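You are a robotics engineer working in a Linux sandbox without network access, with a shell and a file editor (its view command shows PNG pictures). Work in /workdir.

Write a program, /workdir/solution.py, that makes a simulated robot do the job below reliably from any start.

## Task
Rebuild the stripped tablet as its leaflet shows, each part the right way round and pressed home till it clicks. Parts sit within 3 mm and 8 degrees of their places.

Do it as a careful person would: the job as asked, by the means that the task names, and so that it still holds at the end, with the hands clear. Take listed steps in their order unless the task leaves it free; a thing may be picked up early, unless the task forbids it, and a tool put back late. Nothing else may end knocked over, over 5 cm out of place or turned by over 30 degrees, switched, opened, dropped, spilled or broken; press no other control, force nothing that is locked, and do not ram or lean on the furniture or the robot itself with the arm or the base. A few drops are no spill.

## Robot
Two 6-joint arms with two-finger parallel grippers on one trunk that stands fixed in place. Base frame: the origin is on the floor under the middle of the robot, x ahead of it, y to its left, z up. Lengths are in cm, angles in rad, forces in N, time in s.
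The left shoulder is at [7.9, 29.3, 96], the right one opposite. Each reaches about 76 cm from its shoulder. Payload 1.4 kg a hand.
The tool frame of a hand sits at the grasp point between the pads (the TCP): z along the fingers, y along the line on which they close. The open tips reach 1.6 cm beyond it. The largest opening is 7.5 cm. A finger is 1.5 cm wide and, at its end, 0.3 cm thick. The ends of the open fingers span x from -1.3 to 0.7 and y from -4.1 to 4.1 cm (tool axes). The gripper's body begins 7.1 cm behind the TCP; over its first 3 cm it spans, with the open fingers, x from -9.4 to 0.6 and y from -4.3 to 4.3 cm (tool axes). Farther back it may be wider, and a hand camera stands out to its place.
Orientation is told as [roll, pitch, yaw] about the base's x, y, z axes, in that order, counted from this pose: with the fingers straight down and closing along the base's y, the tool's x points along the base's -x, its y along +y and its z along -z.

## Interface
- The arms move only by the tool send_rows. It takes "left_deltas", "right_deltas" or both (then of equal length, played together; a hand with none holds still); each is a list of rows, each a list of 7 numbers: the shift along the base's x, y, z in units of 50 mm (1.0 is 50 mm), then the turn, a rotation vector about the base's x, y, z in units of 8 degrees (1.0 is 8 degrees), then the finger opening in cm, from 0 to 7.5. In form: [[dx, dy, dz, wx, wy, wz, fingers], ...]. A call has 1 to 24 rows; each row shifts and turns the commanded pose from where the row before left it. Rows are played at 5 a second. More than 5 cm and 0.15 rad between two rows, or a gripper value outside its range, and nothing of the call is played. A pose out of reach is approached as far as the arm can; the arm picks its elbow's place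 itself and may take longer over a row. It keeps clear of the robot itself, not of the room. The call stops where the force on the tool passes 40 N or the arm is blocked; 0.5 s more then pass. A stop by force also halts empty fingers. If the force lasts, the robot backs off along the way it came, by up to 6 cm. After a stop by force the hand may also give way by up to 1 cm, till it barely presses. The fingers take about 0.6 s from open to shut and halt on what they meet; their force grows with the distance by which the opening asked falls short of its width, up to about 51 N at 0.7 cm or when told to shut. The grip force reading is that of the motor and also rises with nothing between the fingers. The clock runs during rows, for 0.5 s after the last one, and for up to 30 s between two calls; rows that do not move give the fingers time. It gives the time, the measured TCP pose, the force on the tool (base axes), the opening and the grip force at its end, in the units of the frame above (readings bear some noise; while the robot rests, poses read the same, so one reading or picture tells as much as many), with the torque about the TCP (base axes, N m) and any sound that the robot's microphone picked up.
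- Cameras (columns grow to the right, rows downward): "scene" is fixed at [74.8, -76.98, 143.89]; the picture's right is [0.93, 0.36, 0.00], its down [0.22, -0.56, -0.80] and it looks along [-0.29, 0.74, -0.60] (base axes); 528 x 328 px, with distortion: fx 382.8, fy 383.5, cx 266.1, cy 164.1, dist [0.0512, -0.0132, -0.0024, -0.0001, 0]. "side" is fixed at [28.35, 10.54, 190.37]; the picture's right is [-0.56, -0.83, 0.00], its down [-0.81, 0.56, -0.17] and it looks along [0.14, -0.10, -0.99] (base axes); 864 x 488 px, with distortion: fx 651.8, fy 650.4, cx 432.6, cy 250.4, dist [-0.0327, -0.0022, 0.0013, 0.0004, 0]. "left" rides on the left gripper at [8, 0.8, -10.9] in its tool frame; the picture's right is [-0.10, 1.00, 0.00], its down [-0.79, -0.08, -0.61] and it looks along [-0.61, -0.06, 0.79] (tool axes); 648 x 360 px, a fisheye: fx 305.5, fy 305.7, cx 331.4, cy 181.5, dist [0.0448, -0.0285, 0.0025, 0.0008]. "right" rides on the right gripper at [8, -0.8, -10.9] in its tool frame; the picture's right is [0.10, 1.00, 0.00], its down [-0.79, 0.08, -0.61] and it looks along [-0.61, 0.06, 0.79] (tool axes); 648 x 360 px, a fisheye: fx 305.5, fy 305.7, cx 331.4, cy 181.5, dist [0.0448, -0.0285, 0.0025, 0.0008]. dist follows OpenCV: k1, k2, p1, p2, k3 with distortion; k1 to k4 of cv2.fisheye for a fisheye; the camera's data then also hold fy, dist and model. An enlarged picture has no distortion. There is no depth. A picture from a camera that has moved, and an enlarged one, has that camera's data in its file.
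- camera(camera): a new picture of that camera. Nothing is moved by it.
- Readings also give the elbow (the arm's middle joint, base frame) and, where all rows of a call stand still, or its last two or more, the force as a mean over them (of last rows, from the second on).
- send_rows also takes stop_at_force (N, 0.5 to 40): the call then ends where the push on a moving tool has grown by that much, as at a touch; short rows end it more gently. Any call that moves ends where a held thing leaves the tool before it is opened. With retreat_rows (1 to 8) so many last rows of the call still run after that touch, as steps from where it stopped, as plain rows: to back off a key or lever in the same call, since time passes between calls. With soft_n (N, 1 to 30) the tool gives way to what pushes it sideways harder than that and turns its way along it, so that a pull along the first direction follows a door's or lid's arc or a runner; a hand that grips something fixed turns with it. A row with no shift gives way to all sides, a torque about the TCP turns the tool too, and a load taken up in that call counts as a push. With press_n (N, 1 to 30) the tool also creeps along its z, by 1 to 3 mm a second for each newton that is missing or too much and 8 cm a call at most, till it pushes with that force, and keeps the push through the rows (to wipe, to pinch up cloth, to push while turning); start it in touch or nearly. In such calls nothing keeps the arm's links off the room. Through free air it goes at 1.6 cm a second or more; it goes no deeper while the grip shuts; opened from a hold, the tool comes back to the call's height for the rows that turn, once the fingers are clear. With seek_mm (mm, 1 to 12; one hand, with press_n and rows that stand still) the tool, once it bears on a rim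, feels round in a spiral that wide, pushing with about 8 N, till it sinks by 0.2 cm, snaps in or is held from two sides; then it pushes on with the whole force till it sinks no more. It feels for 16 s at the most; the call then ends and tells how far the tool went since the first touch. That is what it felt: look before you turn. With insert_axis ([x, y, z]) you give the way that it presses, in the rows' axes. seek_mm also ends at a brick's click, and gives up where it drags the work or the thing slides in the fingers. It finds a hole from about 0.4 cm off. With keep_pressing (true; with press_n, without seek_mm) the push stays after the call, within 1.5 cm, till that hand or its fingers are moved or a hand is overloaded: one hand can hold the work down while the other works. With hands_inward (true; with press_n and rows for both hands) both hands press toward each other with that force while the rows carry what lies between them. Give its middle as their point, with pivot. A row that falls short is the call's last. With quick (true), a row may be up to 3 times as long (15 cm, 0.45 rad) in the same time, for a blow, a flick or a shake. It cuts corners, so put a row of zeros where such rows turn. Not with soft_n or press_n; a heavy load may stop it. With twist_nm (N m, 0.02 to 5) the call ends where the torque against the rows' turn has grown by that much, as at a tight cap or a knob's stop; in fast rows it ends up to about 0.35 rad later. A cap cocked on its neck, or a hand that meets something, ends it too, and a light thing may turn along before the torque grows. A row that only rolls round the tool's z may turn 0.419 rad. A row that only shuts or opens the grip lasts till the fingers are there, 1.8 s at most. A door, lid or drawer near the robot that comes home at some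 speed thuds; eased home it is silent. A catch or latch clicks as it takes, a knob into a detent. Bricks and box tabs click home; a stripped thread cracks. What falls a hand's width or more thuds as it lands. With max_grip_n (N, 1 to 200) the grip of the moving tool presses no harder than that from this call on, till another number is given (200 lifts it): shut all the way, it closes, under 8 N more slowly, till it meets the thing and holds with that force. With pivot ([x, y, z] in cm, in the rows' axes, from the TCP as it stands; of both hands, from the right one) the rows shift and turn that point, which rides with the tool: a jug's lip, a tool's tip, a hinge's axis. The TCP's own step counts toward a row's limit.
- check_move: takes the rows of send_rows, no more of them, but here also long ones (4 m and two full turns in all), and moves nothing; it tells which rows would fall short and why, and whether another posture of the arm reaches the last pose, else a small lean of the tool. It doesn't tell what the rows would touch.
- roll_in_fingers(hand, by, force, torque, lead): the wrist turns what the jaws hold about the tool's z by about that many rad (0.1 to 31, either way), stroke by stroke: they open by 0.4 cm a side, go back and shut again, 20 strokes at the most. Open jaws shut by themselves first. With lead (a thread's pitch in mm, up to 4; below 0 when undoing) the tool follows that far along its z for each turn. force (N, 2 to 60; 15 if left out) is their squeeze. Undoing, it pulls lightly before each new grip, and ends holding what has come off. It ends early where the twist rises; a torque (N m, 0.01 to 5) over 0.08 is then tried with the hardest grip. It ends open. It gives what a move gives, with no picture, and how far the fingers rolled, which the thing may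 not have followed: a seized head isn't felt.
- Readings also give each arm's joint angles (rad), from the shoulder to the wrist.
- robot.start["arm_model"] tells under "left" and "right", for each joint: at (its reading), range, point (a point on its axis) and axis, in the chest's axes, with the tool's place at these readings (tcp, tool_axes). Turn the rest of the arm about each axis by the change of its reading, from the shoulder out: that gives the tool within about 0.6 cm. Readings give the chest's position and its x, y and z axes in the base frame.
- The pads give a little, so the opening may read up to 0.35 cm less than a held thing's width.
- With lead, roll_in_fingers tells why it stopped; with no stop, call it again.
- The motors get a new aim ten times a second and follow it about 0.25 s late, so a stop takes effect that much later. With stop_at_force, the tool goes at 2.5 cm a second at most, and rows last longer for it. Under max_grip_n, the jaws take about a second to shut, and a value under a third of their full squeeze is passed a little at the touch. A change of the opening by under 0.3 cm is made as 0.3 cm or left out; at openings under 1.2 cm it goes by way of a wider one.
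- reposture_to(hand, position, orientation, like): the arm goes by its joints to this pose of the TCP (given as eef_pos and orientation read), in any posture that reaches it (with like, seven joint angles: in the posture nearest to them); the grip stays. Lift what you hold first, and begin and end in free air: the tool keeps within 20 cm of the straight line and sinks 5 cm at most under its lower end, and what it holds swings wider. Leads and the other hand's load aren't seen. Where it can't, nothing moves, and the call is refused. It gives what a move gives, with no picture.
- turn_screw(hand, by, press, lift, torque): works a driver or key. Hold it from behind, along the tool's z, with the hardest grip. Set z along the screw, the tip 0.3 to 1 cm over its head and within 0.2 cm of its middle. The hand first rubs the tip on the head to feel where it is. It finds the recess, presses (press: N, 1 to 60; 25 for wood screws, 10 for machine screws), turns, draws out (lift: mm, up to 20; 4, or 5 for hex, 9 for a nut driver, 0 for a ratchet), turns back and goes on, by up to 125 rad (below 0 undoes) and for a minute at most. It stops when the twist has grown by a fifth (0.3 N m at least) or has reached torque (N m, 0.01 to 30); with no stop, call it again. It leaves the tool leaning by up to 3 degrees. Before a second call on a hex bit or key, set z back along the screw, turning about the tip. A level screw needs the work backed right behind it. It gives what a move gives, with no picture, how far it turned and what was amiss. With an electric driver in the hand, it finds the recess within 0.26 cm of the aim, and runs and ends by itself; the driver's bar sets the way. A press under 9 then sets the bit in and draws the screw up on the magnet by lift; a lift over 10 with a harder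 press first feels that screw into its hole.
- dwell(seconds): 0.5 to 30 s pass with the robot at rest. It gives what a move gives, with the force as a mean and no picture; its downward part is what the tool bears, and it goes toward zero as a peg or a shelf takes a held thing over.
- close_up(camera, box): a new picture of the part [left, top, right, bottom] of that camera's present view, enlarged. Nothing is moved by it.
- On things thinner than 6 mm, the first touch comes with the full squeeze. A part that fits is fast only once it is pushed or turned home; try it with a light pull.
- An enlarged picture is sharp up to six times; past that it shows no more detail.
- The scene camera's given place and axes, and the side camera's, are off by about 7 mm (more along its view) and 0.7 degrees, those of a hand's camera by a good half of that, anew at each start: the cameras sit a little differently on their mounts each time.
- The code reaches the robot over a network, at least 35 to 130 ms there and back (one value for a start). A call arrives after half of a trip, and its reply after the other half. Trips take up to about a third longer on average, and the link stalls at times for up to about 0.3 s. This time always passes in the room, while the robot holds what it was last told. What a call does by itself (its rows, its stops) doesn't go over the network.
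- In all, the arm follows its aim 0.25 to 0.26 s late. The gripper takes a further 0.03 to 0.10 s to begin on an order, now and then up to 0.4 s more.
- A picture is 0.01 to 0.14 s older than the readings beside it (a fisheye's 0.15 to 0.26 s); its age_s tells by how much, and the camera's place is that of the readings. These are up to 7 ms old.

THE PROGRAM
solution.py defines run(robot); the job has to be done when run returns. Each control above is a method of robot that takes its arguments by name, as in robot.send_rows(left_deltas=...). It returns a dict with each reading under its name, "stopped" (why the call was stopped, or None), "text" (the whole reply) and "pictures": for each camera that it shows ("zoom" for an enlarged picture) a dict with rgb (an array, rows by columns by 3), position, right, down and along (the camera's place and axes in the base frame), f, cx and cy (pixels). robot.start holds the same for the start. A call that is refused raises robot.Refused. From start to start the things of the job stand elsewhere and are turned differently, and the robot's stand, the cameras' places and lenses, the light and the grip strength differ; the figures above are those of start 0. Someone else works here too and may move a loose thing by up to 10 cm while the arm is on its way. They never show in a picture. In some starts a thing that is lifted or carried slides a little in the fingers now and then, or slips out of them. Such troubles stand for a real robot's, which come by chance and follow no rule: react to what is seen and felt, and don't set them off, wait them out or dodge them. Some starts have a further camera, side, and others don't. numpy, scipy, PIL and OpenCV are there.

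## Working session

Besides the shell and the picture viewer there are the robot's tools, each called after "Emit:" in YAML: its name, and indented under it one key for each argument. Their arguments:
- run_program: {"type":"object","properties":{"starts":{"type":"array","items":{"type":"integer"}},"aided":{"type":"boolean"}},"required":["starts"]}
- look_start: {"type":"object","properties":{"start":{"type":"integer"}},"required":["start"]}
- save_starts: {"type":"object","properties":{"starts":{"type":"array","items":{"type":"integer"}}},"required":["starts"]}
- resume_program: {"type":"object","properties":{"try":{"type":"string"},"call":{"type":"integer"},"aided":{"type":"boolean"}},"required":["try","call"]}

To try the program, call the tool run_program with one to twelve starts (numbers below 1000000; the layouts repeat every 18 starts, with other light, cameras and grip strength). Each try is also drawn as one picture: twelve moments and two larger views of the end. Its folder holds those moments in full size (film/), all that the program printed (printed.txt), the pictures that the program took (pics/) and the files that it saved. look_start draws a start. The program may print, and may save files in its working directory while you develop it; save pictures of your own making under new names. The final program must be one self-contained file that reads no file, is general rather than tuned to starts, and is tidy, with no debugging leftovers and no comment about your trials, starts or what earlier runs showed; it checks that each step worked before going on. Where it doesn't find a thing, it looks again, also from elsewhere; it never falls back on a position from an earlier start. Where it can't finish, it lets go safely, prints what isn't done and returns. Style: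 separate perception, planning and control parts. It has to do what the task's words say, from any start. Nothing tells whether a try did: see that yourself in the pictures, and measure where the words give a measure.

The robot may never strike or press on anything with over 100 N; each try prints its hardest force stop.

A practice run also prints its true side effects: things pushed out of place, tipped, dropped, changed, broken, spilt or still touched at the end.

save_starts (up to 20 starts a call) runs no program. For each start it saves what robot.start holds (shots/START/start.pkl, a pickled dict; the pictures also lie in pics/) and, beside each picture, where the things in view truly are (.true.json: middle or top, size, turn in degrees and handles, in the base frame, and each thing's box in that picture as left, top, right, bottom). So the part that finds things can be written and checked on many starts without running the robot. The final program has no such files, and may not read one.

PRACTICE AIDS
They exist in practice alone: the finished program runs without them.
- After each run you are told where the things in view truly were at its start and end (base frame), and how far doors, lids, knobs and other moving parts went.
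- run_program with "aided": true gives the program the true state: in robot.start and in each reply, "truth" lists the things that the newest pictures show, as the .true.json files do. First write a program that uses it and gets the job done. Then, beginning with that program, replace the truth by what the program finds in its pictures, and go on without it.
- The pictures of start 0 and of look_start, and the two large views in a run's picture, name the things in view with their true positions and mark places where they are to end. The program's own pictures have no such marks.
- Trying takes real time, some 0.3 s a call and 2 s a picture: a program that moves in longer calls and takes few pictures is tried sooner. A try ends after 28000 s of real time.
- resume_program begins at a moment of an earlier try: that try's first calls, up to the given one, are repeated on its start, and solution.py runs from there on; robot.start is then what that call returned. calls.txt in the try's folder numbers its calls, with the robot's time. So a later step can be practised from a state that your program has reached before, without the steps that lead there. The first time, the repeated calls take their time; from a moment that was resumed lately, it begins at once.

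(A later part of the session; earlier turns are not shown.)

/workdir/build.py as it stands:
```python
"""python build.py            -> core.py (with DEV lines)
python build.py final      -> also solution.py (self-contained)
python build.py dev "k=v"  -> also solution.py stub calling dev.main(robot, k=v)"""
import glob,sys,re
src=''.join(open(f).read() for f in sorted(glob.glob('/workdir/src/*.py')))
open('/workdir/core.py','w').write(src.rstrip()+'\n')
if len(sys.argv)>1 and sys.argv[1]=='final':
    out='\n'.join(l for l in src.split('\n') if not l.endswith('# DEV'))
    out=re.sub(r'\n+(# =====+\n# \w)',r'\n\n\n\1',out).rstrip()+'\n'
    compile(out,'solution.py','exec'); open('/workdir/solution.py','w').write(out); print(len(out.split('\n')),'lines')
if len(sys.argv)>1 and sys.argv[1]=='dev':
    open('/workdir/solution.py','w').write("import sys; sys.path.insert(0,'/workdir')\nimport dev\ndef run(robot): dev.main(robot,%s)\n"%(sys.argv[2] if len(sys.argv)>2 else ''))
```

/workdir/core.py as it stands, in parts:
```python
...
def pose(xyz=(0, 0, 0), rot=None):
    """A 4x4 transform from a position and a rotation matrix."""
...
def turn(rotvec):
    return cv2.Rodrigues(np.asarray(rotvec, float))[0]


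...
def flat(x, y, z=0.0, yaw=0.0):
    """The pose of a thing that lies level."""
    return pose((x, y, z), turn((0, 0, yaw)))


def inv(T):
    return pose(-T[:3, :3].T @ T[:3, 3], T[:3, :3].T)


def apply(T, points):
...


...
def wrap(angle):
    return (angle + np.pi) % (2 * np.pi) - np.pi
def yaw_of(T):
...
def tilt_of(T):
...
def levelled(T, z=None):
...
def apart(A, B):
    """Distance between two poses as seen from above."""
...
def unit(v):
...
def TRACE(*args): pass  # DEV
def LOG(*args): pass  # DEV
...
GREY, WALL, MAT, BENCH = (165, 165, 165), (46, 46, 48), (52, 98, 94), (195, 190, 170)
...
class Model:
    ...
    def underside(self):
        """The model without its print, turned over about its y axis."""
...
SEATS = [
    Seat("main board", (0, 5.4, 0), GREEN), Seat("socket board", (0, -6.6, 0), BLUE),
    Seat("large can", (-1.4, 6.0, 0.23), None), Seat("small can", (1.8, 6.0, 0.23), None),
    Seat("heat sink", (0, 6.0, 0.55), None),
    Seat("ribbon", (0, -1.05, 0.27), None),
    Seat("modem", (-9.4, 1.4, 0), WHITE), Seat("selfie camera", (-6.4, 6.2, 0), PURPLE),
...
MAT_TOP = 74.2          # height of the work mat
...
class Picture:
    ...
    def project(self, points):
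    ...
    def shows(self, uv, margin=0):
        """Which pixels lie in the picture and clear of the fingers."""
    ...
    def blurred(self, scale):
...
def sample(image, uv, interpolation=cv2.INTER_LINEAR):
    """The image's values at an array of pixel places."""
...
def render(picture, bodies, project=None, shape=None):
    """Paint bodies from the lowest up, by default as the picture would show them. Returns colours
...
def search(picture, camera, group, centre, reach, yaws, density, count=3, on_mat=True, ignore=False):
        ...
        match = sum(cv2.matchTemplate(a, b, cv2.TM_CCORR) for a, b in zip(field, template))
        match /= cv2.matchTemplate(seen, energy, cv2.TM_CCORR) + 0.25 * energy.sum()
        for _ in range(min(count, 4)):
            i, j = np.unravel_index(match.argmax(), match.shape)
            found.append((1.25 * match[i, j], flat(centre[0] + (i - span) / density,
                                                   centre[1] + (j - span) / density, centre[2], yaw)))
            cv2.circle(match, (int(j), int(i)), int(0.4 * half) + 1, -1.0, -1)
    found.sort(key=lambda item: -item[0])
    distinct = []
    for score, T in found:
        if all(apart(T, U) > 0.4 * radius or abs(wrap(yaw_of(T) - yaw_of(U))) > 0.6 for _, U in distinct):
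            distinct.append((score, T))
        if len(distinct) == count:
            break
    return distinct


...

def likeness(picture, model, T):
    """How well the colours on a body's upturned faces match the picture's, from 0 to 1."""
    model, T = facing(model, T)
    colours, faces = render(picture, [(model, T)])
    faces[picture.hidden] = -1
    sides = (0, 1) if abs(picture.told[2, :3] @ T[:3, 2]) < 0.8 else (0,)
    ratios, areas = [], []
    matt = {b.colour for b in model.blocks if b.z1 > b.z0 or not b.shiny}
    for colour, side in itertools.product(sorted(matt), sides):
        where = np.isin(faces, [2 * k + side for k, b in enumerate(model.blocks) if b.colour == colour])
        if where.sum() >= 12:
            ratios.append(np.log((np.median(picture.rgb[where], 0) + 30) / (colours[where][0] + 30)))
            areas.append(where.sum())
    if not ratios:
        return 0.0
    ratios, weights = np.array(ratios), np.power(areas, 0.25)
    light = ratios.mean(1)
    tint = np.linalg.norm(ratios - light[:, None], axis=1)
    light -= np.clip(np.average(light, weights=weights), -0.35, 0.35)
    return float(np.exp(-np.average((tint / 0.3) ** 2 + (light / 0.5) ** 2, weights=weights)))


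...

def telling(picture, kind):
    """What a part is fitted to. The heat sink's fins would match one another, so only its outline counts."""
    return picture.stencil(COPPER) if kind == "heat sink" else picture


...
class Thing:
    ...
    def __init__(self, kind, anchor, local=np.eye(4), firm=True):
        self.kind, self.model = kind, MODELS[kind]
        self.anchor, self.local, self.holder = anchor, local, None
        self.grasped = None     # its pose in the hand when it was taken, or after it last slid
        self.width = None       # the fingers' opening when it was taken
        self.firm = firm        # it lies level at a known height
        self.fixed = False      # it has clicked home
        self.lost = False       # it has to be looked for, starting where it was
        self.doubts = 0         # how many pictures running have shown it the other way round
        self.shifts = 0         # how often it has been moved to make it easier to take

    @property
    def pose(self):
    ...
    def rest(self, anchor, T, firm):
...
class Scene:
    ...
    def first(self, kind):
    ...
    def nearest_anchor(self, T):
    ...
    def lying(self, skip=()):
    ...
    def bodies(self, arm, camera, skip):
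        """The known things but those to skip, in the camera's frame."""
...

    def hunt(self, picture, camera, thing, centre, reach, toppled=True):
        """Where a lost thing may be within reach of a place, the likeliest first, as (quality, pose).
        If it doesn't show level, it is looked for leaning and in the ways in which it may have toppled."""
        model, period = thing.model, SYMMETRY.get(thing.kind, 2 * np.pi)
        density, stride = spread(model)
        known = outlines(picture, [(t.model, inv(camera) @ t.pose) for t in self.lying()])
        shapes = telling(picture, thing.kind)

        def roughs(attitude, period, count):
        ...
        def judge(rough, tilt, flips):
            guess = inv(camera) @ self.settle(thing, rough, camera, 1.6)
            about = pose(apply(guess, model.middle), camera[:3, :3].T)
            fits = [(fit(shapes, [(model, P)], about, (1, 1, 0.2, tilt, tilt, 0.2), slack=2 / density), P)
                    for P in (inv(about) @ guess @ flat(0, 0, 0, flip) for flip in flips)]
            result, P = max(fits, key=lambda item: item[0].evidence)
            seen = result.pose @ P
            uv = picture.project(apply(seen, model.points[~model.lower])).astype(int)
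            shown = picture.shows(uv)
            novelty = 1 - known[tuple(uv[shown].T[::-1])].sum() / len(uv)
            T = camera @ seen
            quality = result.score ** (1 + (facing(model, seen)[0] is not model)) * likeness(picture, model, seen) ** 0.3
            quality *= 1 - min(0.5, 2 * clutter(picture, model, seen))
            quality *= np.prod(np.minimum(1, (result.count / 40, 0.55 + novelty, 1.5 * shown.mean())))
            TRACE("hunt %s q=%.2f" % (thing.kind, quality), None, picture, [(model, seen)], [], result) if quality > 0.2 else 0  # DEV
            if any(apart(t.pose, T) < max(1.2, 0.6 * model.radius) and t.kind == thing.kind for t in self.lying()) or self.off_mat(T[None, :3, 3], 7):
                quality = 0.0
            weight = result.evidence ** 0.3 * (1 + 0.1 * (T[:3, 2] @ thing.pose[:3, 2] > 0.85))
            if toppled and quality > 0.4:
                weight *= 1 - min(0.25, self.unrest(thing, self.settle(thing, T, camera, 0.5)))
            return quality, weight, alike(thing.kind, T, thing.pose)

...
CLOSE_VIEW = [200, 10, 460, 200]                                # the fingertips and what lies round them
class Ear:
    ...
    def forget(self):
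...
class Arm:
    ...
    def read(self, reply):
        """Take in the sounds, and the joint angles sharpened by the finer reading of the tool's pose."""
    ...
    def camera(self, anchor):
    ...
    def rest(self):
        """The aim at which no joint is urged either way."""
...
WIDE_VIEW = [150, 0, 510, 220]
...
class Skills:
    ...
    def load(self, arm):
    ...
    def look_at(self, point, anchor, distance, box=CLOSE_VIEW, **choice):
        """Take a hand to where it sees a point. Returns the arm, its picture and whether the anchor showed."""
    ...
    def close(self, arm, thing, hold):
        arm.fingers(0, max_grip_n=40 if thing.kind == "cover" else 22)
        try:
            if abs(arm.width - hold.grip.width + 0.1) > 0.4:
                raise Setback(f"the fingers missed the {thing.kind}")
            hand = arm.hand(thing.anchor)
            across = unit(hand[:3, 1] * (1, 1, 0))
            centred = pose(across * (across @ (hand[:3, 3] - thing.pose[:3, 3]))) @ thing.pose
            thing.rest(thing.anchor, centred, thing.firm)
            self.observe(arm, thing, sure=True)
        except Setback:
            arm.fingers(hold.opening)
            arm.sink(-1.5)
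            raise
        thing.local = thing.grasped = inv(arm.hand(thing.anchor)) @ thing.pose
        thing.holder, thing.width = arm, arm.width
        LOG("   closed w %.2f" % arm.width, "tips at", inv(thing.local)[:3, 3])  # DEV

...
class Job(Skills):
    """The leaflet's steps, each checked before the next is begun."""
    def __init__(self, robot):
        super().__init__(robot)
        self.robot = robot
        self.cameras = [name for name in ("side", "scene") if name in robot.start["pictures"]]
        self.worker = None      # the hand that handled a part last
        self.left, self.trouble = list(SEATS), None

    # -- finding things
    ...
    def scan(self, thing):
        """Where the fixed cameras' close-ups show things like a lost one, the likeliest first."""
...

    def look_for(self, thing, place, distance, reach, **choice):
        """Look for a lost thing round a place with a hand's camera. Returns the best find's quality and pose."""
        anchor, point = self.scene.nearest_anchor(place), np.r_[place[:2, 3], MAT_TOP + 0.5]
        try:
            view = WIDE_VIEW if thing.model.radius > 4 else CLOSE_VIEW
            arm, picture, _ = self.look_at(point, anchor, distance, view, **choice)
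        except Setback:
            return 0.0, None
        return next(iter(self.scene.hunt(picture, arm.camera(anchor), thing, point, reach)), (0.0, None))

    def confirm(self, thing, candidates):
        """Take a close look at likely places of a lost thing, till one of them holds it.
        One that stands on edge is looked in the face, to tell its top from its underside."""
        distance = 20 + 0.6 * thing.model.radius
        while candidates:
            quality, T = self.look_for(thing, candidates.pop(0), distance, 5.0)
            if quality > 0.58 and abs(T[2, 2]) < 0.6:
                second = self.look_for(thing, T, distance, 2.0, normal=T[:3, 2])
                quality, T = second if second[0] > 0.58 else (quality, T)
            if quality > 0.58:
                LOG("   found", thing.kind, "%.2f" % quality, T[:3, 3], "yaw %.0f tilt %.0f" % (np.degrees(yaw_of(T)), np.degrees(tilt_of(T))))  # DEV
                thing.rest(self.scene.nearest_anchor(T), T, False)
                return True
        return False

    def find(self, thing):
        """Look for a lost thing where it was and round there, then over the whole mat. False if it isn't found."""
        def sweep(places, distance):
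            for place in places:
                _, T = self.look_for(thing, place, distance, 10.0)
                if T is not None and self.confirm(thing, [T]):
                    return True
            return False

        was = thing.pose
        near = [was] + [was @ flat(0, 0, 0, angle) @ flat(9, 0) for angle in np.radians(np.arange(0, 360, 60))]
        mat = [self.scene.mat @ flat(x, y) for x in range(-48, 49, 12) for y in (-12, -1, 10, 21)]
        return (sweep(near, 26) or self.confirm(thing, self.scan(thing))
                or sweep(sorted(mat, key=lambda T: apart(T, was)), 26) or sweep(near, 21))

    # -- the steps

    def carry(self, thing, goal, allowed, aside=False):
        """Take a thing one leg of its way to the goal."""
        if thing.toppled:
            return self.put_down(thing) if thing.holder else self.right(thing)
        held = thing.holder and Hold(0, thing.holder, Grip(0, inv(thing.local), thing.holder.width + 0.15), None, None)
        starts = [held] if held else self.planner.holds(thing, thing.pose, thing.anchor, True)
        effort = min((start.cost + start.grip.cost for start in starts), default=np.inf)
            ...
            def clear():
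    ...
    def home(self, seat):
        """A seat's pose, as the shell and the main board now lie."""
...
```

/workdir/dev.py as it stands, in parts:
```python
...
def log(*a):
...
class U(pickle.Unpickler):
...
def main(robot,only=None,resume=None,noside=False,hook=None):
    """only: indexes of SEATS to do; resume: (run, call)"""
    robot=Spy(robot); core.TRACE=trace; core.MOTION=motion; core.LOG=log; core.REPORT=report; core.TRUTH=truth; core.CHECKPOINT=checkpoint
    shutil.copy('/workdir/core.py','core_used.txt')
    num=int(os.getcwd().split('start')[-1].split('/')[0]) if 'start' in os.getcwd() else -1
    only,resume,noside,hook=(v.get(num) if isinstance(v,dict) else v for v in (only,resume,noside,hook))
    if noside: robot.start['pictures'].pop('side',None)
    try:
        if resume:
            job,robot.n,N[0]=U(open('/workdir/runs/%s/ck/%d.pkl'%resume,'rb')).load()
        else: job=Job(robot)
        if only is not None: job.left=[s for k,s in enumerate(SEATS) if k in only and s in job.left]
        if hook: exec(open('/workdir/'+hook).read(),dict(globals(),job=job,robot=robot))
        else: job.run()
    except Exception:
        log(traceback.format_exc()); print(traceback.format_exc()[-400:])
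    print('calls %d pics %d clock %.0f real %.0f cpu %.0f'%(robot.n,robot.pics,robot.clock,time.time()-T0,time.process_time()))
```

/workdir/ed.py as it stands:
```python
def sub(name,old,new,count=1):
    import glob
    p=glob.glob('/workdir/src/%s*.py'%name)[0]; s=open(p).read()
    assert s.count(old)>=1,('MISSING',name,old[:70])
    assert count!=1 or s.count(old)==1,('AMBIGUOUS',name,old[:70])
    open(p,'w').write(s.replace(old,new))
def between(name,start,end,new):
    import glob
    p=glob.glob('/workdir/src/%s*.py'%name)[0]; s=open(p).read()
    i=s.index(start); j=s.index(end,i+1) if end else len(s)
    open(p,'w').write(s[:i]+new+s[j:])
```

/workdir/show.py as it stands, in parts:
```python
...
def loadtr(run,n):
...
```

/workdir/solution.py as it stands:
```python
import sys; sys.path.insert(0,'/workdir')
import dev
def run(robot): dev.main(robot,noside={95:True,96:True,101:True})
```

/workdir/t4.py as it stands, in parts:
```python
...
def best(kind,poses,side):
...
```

```bash
cd /workdir; cp -r src src_036; cat > e37.py <<'EOF'
from ed import *
sub('20','''def likeness(picture, model, T):''','''def strange_edges(picture, bodies):
    """The pixels that show an edge, however faint, where the first body's grey floor should be bare."""
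    floors = [2 * k for k, b in enumerate(bodies[0][0].blocks) if b.colour == GREY]
    bare = np.isin(render(picture, bodies)[1], floors) & ~picture.hidden
    change = cv2.morphologyEx(np.log(picture.blurred(1.5) + 25), cv2.MORPH_GRADIENT, np.ones((3, 3)))
    change = np.linalg.norm(change, axis=2)
    return (cv2.erode(bare.astype(np.uint8), np.ones((11, 11))) > 0) & (change > 3 * np.median(change) + 0.02)


def likeness(picture, model, T):''')
sub('25','''        self.shifts = 0         # how often it has been moved to make it easier to take
''','''        self.shifts = 0         # how often it has been moved to make it easier to take
        self.haunts = []        # the poses at which it has been missed since it was last held
''')
sub('25','''    def hunt(self, picture''','''    def oddity(self, picture, camera, anchor):
        """The place on the shell or a tray where a picture shows most that nothing known accounts for,
        as (how much, pose)."""
        base = next(base for base in self.bases.values() if base.anchor is anchor)
        strange = strange_edges(picture, [(t.model, inv(camera) @ t.pose) for t in [base] + self.lying([base])])
        x, y = (np.arange(-half, half, 0.05) for half in base.model.size[:2] / 2)
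        points = apply(base.pose, np.stack(np.broadcast_arrays(x[:, None], y, 0.4), -1))
        uv = picture.project(apply(inv(camera), points))
        density = cv2.GaussianBlur(sample(strange.astype(np.float32), uv) * picture.shows(uv), (0, 0), 12)
        return density.max(), pose(points.reshape(-1, 3)[density.argmax()])

    def hunt(self, picture''')
sub('25','''            TRACE("hunt %s''','''            if abs(unit(seen[:3, 3]) @ seen[:3, 2]) + model.size[2] / model.size[:2].min() < 0.4:
                quality = min(quality, 0.54)    # seen edge on, it can't be told from any other line
            TRACE("hunt %s''')
sub('25','''def telling(''','''def distinct(found, spacing):
    """The poses of some (score, pose) pairs, the best first, but for those next to a better one."""
    poses = []
    for _, T in sorted(found, key=lambda item: -item[0]):
        poses += [T] if all(apart(T, U) > spacing for U in poses) else []
    return poses


def telling(''')
sub('20','''    distinct = []
    for score, T in found:
        if all(apart(T, U) > 0.4 * radius or abs(wrap(yaw_of(T) - yaw_of(U))) > 0.6 for _, U in distinct):
            distinct.append((score, T))
        if len(distinct) == count:
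            break
    return distinct
''','''    best = []
    for score, T in found:
        if all(apart(T, U) > 0.4 * radius or abs(wrap(yaw_of(T) - yaw_of(U))) > 0.6 for _, U in best):
            best.append((score, T))
        if len(best) == count:
            break
    return best
''')
sub('60','''        distinct = []
        for _, T in sorted(found, key=lambda item: -item[0]):
            distinct += [T] if all(apart(T, U) > 4.5 for U in distinct) else []
        return distinct[:5]
''','''        return distinct(found, 4.5)[:5]
''')
sub('60','''        self.left, self.trouble = list(SEATS), None
''','''        self.oddities = []      # what a search has seen on the shell and the trays, and can't account for
        self.left, self.trouble = list(SEATS), None
''')
between('60','    def look_for(','    # -- the steps','''    def look_for(self, thing, place, distance, reach, **choice):
        """Look for a lost thing round a place with a hand's camera. Returns the best find's quality and pose.
        A find doesn't count where the thing has been missed again and again."""
        anchor, point = self.scene.nearest_anchor(place), np.r_[place[:2, 3], MAT_TOP + 0.5]
        try:
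            view = WIDE_VIEW if thing.model.radius > 4 else CLOSE_VIEW
            arm, picture, grounded = self.look_at(point, anchor, distance, view, **choice)
        except Setback:
            return 0.0, None
        if grounded:
            self.oddities.append(self.scene.oddity(picture, arm.camera(anchor), anchor))
            LOG("   oddity %.3f" % self.oddities[-1][0], self.oddities[-1][1][:3, 3])  # DEV
        for quality, T in self.scene.hunt(picture, arm.camera(anchor), thing, point, reach):
            if sum(apart(T, haunt) < 3 for haunt in thing.haunts[1:]) < 3:
                return quality, T
        return 0.0, None

    def confirm(self, thing, candidates, reach=5.0, **choice):
        """Take a close look at likely places of a lost thing, till one of them holds it.
        One that seems to stand on edge is looked in the face, to tell its top from its underside."""
        distance = 20 + 0.6 * thing.model.radius
        while candidates:
            quality, T = self.look_for(thing, candidates.pop(0), distance, reach, **choice)
            if quality > 0.5 and abs(T[2, 2]) < 0.85:
                second = self.look_for(thing, T, distance, 2.0, normal=T[:3, 2])
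                quality, T = second if second[0] > 0.58 else (quality, T)
            if quality > 0.58:
                LOG("   found", thing.kind, "%.2f" % quality, T[:3, 3], "yaw %.0f tilt %.0f" % (np.degrees(yaw_of(T)), np.degrees(tilt_of(T))))  # DEV
                thing.rest(self.scene.nearest_anchor(T), T, False)
                return True
        return False

    def find(self, thing):
        """Look for a lost thing where it was and round there, then over the whole mat. False if it isn't found."""
        def sweep(places, distance):
            for place in places:
                _, T = self.look_for(thing, place, distance, 10.0)
                if T is not None and self.confirm(thing, [T]):
                    return True
            return False

        def probe():
            places = distinct([oddity for oddity in self.oddities if oddity[0] > 0.04], 2.5)[:3]
            return any(self.confirm(thing, [place], 2.0, normal=0.3 * turn((0, 0, angle))[:, 0])
                       for place in places for angle in np.radians((0, 45, -45, 90)))

        thing.haunts.append(thing.pose)
        self.oddities.clear()
        centres = distinct(list(enumerate(thing.haunts[:1] + thing.haunts[-1:])), 5.0)
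        near = [T @ flat(0, 0, 0, angle) @ flat(radius, 0) for T in map(levelled, centres)
                for radius, angle in ((0, 0), *((9, k * np.pi / 3) for k in range(6)))]
        mat = [self.scene.mat @ flat(x, y) for x in range(-48, 49, 12) for y in (-12, -1, 10, 21)]
        mat.sort(key=lambda T: apart(T, thing.haunts[0]))
        if sweep(near, 26) or probe() or self.confirm(thing, self.scan(thing)) or sweep(mat, 26):
            return True
        del thing.haunts[1:]
        return sweep(near, 21) or probe()

''')
sub('50','''        thing.holder, thing.width = arm, arm.width
''','''        thing.holder, thing.width, thing.haunts = arm, arm.width, []
''')
EOF
python e37.py; python build.py; cat > t61.py <<'EOF'
"""oddity levels on traced pictures"""
import dev,core,time,sys,re,glob
from dev import *
from show import loadtr
class S: pass
SPY[0]=S(); cv2.setNumThreads(1)
def go(run,ck,pics,lost):
    J,n,N0=U(open(f'{run}/ck/{ck}.pkl','rb')).load()
    J.scene.first(lost).lost=True
    for k in pics:
        p,d,fits=loadtr(run,k); sg=[f for f in fits if f[0]=='sight' and f[3]>.55]
        if not sg: continue
        b=J.scene.bases[sg[-1][1][0][0]]; cam=b.pose@inv(sg[-1][1][0][1])
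        t0=time.time(); s,T=J.scene.oddity(p,cam,b.anchor); print(k,b.kind,'%.3f'%s,T[:3,3],'%.2fs'%(time.time()-t0))
go('runs/036_start95',236,range(91,114),'small can')
EOF
python t61.py
```

```text
91 shell 0.126 [47.857  4.069 74.95 ] 0.05s
92 shell 0.021 [36.048 -7.922 74.95 ] 0.05s
93 shell 0.001 [ 48.943 -14.232  74.95 ] 0.04s
94 shell 0.118 [48.006  3.819 74.95 ] 0.04s
95 shell 0.143 [47.906  3.869 74.95 ] 0.04s
96 small tray 0.100 [33.271 14.043 75.05 ] 0.03s
97 shell 0.156 [47.857  4.919 74.95 ] 0.05s
98 shell 0.134 [48.958  5.518 74.95 ] 0.05s
99 shell 0.009 [ 40.893 -13.876  74.95 ] 0.05s
105 shell 0.237 [48.006  3.769 74.95 ] 0.04s
106 shell 0.146 [47.956  3.969 74.95 ] 0.04s
107 shell 0.176 [48.006  3.919 74.95 ] 0.05s
108 shell 0.265 [48.056  4.019 74.95 ] 0.04s
109 shell 0.000 [35.511  9.728 74.95 ] 0.04s
110 shell 0.000 [35.511  9.728 74.95 ] 0.05s
111 shell 0.169 [48.258  5.419 74.95 ] 0.04s
112 shell 0.199 [48.007  5.269 74.95 ] 0.04s
113 shell 0.000 [35.511  9.728 74.95 ] 0.04s
```

```bash
cd /workdir; python - <<'EOF'
from ed import *
sub('60','self.confirm(thing, [place], 2.0, normal','self.confirm(thing, [place], 2.5, normal')
s=open('dev.py').read()
s=s.replace("""        else: job=Job(robot)
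""","""            job.__dict__.setdefault('oddities',[])
            for t in job.scene.things: t.__dict__.setdefault('haunts',[])
        else: job=Job(robot)
""")
open('dev.py','w').write(s)
EOF
cat > hk_95.py <<'EOF'
for a in job.arms:
    a.read(robot.start); a.command=a.tool; a.aim=a.q
job.arms[1].parked=False; job.arms[1].opening=0.
t=job.scene.first('small can'); t.rest(job.shell,levelled(job.home(job.left[0]),MAT_TOP),False); t.lost=True
job.ear.forget(); job.run()
EOF
python build.py dev "only=[3,4],resume=('036_start95',236),noside=True,hook='hk_95.py'"; cat solution.py
```

```text
import sys; sys.path.insert(0,'/workdir')
import dev
def run(robot): dev.main(robot,only=[3,4],resume=('036_start95',236),noside=True,hook='hk_95.py')
```

Emit:
resume_program:
  try: "036_start95"
  call: 293
  aided: true

```text
start 95: the program ran to its end; ended at 705 s after 180 calls; force stops 0; side effects: none; picture: runs/037_start95/film.png
truly, at the start (base frame, cm): tablet main board middle [42.6, -27.5, 75.6], turned -86.0 degrees; tablet socket board middle [43.3, -37.2, 75.7], turned -86.0 degrees; large shield can middle [35.9, -24.5, 75.5], turned -86.0 degrees; small shield can middle [36.2, -29.7, 75.5], turned -86.0 degrees; copper heat sink middle [36.7, -36.4, 75.5], turned -86.0 degrees; tablet ribbon middle [54.0, -41.1, 75.6], turned -86.0 degrees; rear camera middle [33.3, 28.8, 75.8], turned -88.0 degrees; selfie camera middle [33.5, 24.6, 75.7], turned -88.0 degrees; modem middle [37.2, -43.2, 75.6], turned -86.0 degrees; headphone socket middle [33.6, 20.3, 75.7], turned -88.0 degrees; vibration motor middle [43.7, -43.1, 75.6], turned -86.0 degrees; antenna middle [33.7, 15.1, 75.7], turned -88.0 degrees; antenna middle [39.4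, 16.8, 75.7], turned -88.0 degrees; tablet speaker middle [39.1, 27.2, 75.8], turned -88.0 degrees; tablet speaker middle [39.3, 22.2, 75.8], turned -88.0 degrees; tablet battery middle [56.5, -19.8, 75.2], turned 28.0 degrees
truly, at the end (base frame, cm): tablet main board middle [49.0, -2.1, 74.7], turned -90.0 degrees; tablet socket board middle [37.0, -2.1, 74.8], turned -90.0 degrees; large shield can middle [49.6, -0.8, 75.0], turned -90.0 degrees; small shield can middle [49.6, -4.0, 75.0], turned -90.0 degrees; copper heat sink middle [49.6, -2.2, 75.3], turned -91.0 degrees; tablet ribbon middle [54.0, -41.1, 75.6], turned -86.0 degrees; rear camera middle [33.3, 28.8, 75.8], turned -88.0 degrees; selfie camera middle [33.5, 24.6, 75.7], turned -88.0 degrees; modem middle [37.2, -43.2, 75.6], turned -86.0 degrees; headphone socket middle [33.6, 20.3, 75.7], turned -88.0 degrees; vibration motor middle [43.7, -43.1, 75.6], turned -86.0 degrees; antenna middle [33.7, 15.1, 75.7], turned -88.0 degrees; antenna middle [39.4, 16.8, 75.7], turned -88.0 degrees; tablet speaker middle [39.1, 27.2, 75.8], turned -88.0 degrees; tablet speaker middle [39.3, 22.2, 75.8], turned -88.0 degrees; tablet battery middle [56.5, -19.8, 75.2], turned 28.0 degrees
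Done: every part has clicked home.
calls 416 pics 49 clock 704 real 711 cpu 55
```

```bash
cd /workdir; python lg.py 037_start95 0 2000 -v | grep -v "sight\|measure\|servo" | cut -c1-200 | head -70
```

```text
236 CHECKPOINT 236 surveyed pics 0 real 347s cpu 1s
236 == clear battery [30.926 -2.317 74.2]
236 == clear battery [56.169 -19.421 74.925]
236 shell at [0. 0. 0. 0. 0. 0.]
236 CHECKPOINT 236 == fit small can pics 0 real 347s cpu 1s
239 oddity 0.159 [47.906 3.669 74.95]
242 oddity 0.226 [48.106 3.269 74.95]
245 oddity 0.002 [48.593 -14.231 74.95]
248 oddity 0.157 [54.207 -22.637 75.05]
251 oddity 0.157 [48.006 3.619 74.95]
256 oddity 0.199 [48.108 5.419 74.95]
259 oddity 0.385 [48.057 4.469 74.95]
263 oddity 0.100 [47.907 5.069 74.95]
263 found small can 0.66 [48.278 4.863 75.576] yaw -89 tilt 98
263 righting left cost 0.2 tilt 98 -> 67 hand tilt 13 -> 44 w 1.8 at [31.008 5.731 75.912]
280 closed w 1.72 tips at [-0.021 0.383 0.091]
295 oddity 0.000 [35.511 9.728 74.95]
298 found small can 0.82 [30.599 7.397 74.269] yaw -176 tilt 1
298 route right cost 0.1 + 0.8 pitch 10 at [0.4 -0. -0.12] w 2.2 open 3.2 4.17 final tilt 0.00
303 SETBACK the small can can't be taken as planned
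303 route left cost 1.6 + 0.1 pitch 28 at [-0. -0.159 -0.12] w 1.8 open 2.8 3.7800000000000002 final tilt 0.00
319 closed w 1.71 tips at [-0.015 -0.071 0.059]
339 landed [-0.005 -0.013 0.035 -0.005 -0.012 0.] gap 0.02 drop 0.00
344 lies [-0.007 0.004 0. 0. 0. -0.001]
353 pushed 12 lag 8.3 tip [-0.273 -0.204 -0.034]
357 DONE small can [0.008 -0.006 0. 0. 0. 0.01] TRUE small shield can [49.5, -4.0, 75.0] yaw -90.0 tilt 0 z [74.8, 75.1]
357 CHECKPOINT 357 == fit heat sink pics 33 real 610s cpu 50s
357 route right cost 1.0 + 0.1 pitch 20 at [-0. -0.25 -0.12] w 5.6 open 6.6 7.5 final tilt 0.00
372 closed w 5.54 tips at [0.004 -0.215 -0.097]
391 landed [0.002 0.017 0.152 -0.027 0.009 -0.002] gap 0.10 drop 0.00
396 lies [0.012 -0.098 0.119 -0.063 -0.003 -0.009]
405 pushed 12 lag 6.6 tip [0.198 -0.158 0.015]
406 pushed 18 lag 9.4 tip [0.161 -0.125 -0.073]
414 DONE heat sink [-0.044 -0.013 0. 0. 0. -0.004] TRUE copper heat sink [49.6, -2.2, 75.3] yaw -91.0 tilt 0 z [75.1, 75.4]
```

```bash
cd /workdir; for s in 87 101 83 103 107; do echo == $s; grep -h "shell at\|slide\|went\|CREPT\|moved" runs/036_start$s/log.txt | cut -c1-170 | tail -14; done
```

```text
== 87
1249 1544.7    went [-5.278 -2.185 -0.097] hand turned [-0.013  0.045 -0.005] lag [-0.006  0.008  0.042  0.022  0.019 -0.016]
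1250 1546.2    went [-5.238 -2.117 -0.122] hand turned [-0.013  0.038 -0.005] lag [-0.01   0.011  0.033 -0.011  0.015 -0.014]
1251 1547.8    went [-5.196 -2.092 -0.114] hand turned [-0.014  0.036 -0.004] lag [-0.013  0.013  0.023 -0.042  0.013 -0.013]
1324 1644.3    shell at [-0.731 -3.478  0.     0.     0.     0.054]
1324 1644.3    slide cover left spot [0.   0.   3.11] shift [ 3.476 -0.743  0.   ] pitch 10
1336 1662.7    went [ 2.091 -0.495 -0.251] hand turned [0.015 0.055 0.001] lag [-0.003  0.061 -0.007 -0.167  0.003 -0.004]
1337 1664.3    went [ 2.157 -0.519 -0.225] hand turned [0.015 0.053 0.001] lag [-0.005  0.05   0.    -0.219  0.001 -0.007]
1338 1665.9    went [ 2.317 -0.53  -0.222] hand turned [0.014 0.048 0.001] lag [-0.008  0.039  0.01  -0.268 -0.    -0.009]
1343 1671.8    SETBACK the shell or a tray has moved
1343 1671.8    shell at [0.796 2.698 0.    0.    0.    0.056]
1343 1671.8    slide cover left spot [0.   0.   3.11] shift [-2.695  0.805  0.   ] pitch 10
1352 1685.0    went [-3.256  0.85  -0.293] hand turned [ 0.009  0.018 -0.005] lag [-0.014  0.027  0.062  0.112  0.041 -0.04 ]
1356 1689.2    SETBACK the shell or a tray has moved
1356 1689.2    shell at [ 0.102 -0.152  0.     0.     0.     0.051]
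== 101
 123  210.8    went [-3.984  2.56  -0.187] hand turned [ 0.015  0.032 -0.01 ] lag [-0.017  0.034  0.044  0.056  0.017 -0.006]
 124  212.5    went [-3.912  2.569 -0.218] hand turned [ 0.014  0.03  -0.008] lag [-0.017  0.035  0.031  0.035  0.02   0.001]
 129  218.6    SETBACK the shell or a tray has moved
 129  218.6    shell at [ 0.93  -7.955  0.     0.     0.    -0.053]
 628  864.4    CREPT large tray [ 3.96  -1.095  0.051  0.    -0.001 -0.009]
 772 1045.6    CREPT small tray [ 6.27  -1.981 -0.053 -0.001  0.001 -0.012]
1158 1514.0    slide battery right spot [-1.5  -2.9   0.64] shift [-12.   0.   0.] pitch 46
1173 1549.4    went [-12.372   0.061  -0.344] hand turned [0.001 0.011 0.003] lag [0.011 0.011 0.055 0.13  0.021 0.04 ]
1255 1653.8    slide cover left spot [10.7  -6.7   0.99] shift [-4.229 -1.539  0.   ] pitch 20
1339 1778.0    shell at [ 0.93  -7.955  0.     0.     0.    -0.053]
1339 1778.0    slide cover left spot [0.   0.   3.11] shift [7.949 0.979 0.   ] pitch 20
1350 1799.5    went [ 7.573  0.899 -0.517] hand turned [ 0.008  0.016 -0.008] lag [-0.033  0.066  0.002 -0.041  0.076 -0.018]
1355 1805.3    SETBACK the shell or a tray has moved
1355 1805.3    shell at [ 0.819 -1.281  0.     0.     0.    -0.034]
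== 83
1221 1529.5    went [-11.906   3.948  -0.689] hand turned [-0.002  0.023  0.001] lag [ 0.02   0.009  0.043  0.113  0.019 -0.01 ]
1222 1531.2    went [-11.913   3.964  -0.701] hand turned [-0.006  0.022 -0.   ] lag [ 0.02   0.005  0.032  0.105  0.018 -0.01 ]
1223 1532.7    went [-11.881   3.985  -0.671] hand turned [-0.007  0.02  -0.   ] lag [ 0.018  0.     0.022  0.099  0.015 -0.01 ]
1295 1625.2    SETBACK the cover has moved
1295 1625.2    slide cover left spot [10.7  -6.7   0.99] shift [-5.638 -2.052  0.   ] pitch 10
1305 1644.5    went [-6.993 -1.967 -0.657] hand turned [-0.002  0.044 -0.002] lag [ 0.02   0.006  0.03   0.052  0.011 -0.001]
1306 1646.1    went [-6.946 -1.972 -0.634] hand turned [-0.001  0.041 -0.002] lag [0.022 0.005 0.009 0.032 0.012 0.003]
1307 1647.7    went [-6.811 -1.984 -0.595] hand turned [ 0.007  0.036 -0.002] lag [ 0.021  0.005 -0.011  0.016  0.005  0.006]
1400 1765.3    shell at [-0.377 -8.178  0.     0.     0.    -0.01 ]
1400 1765.3    slide cover left spot [0.   0.   3.11] shift [ 8.179 -0.357  0.   ] pitch 20
1411 1785.1    went [ 7.944 -1.184 -0.422] hand turned [-0.013  0.003 -0.009] lag [-0.038  0.066 -0.    -0.019  0.08  -0.026]
1412 1786.7    went [ 8.192 -0.945 -0.34 ] hand turned [-0.016 -0.001 -0.01 ] lag [-0.043  0.051  0.012 -0.009  0.095 -0.025]
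1417 1792.4    SETBACK the shell or a tray has moved
1417 1792.4    shell at [ 1.061 -0.41   0.     0.     0.     0.158]
== 103
 154  294.9    went [-10.067   0.838  -0.767] hand turned [0.029 0.051 0.013] lag [ 0.021  0.009  0.028  0.022 -0.012  0.002]
 155  296.5    went [-9.959  0.88  -0.692] hand turned [0.033 0.045 0.009] lag [ 0.019 -0.     0.011 -0.008 -0.012 -0.009]
 160  302.3    SETBACK the shell or a tray has moved
 160  302.3    shell at [-1.177 -8.31   0.     0.     0.     0.075]
1263 1624.5    SETBACK the cover has moved
1272 1643.0    slide cover left spot [0.   6.7  0.88] shift [-2.298 -1.928  0.   ] pitch 10
1283 1664.1    went [-3.228 -2.129 -0.294] hand turned [-0.009  0.028  0.004] lag [ 0.02   0.006  0.034  0.031 -0.024  0.02 ]
1284 1665.7    went [-3.492 -2.685 -0.286] hand turned [-0.01   0.037 -0.005] lag [ 0.009  0.011  0.01   0.012 -0.019  0.013]
1285 1667.3    went [-3.476 -2.694 -0.264] hand turned [-0.011  0.036 -0.005] lag [-0.002  0.018 -0.016 -0.006 -0.013  0.007]
1407 1817.7    shell at [-1.177 -8.31   0.     0.     0.     0.075]
1407 1817.7    slide cover left spot [0.   0.   3.11] shift [ 8.314 -1.148  0.   ] pitch 10
1418 1839.2    went [ 8.385 -1.815 -0.395] hand turned [-0.011 -0.005 -0.015] lag [-0.031  0.058 -0.007 -0.054  0.01  -0.028]
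1422 1843.5    SETBACK the shell or a tray has moved
1422 1843.5    shell at [ 1.023 -0.139  0.     0.     0.     0.048]
== 107
 124  250.4    SETBACK the shell or a tray has moved
 124  250.4    shell at [ 0.452 -7.698  0.     0.     0.    -0.01 ]
1073 1411.5    SETBACK the battery has moved
1403 1836.8    shell at [ 0.452 -7.698  0.     0.     0.    -0.01 ]
1403 1836.8    slide cover right spot [0.   0.   3.11] shift [7.693 0.54  0.   ] pitch 20
1415 1859.2    went [ 7.169  0.62  -0.448] hand turned [-0.004  0.022  0.003] lag [-0.028  0.064 -0.004 -0.062  0.033 -0.031]
1420 1865.3    SETBACK the shell or a tray has moved
1420 1865.3    shell at [-0.272 -2.051  0.     0.     0.    -0.009]
1420 1865.3    slide cover right spot [0.   0.   3.11] shift [ 2.054 -0.248  0.   ] pitch 20
1429 1876.4    went [ 0.685 -0.373 -0.461] hand turned [-0.016  0.052  0.01 ] lag [-0.037  0.072  0.006 -0.085  0.05  -0.032]
1430 1878.0    went [ 0.886 -0.383 -0.421] hand turned [-0.013  0.047  0.008] lag [-0.041  0.057  0.024 -0.137  0.065 -0.032]
1431 1879.7    went [ 0.948 -0.397 -0.435] hand turned [-0.012  0.045  0.008] lag [-0.044  0.044  0.04  -0.184  0.079 -0.032]
1437 1887.2    SETBACK the shell or a tray has moved
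1437 1887.2    shell at [-0.254 -0.38   0.     0.     0.     0.001]
```

```bash
cd /workdir; for d in shots/*; do ls $d/pics | grep -q side.png && echo -n "Y" || echo -n " N($(basename $d))"; done; echo; python build.py dev "noside={110:True,115:True,118:True}"
```

```text
YYYYYYYYYYYYYYYYYYYYYYYYYYYYYYYYYYYYYY
```

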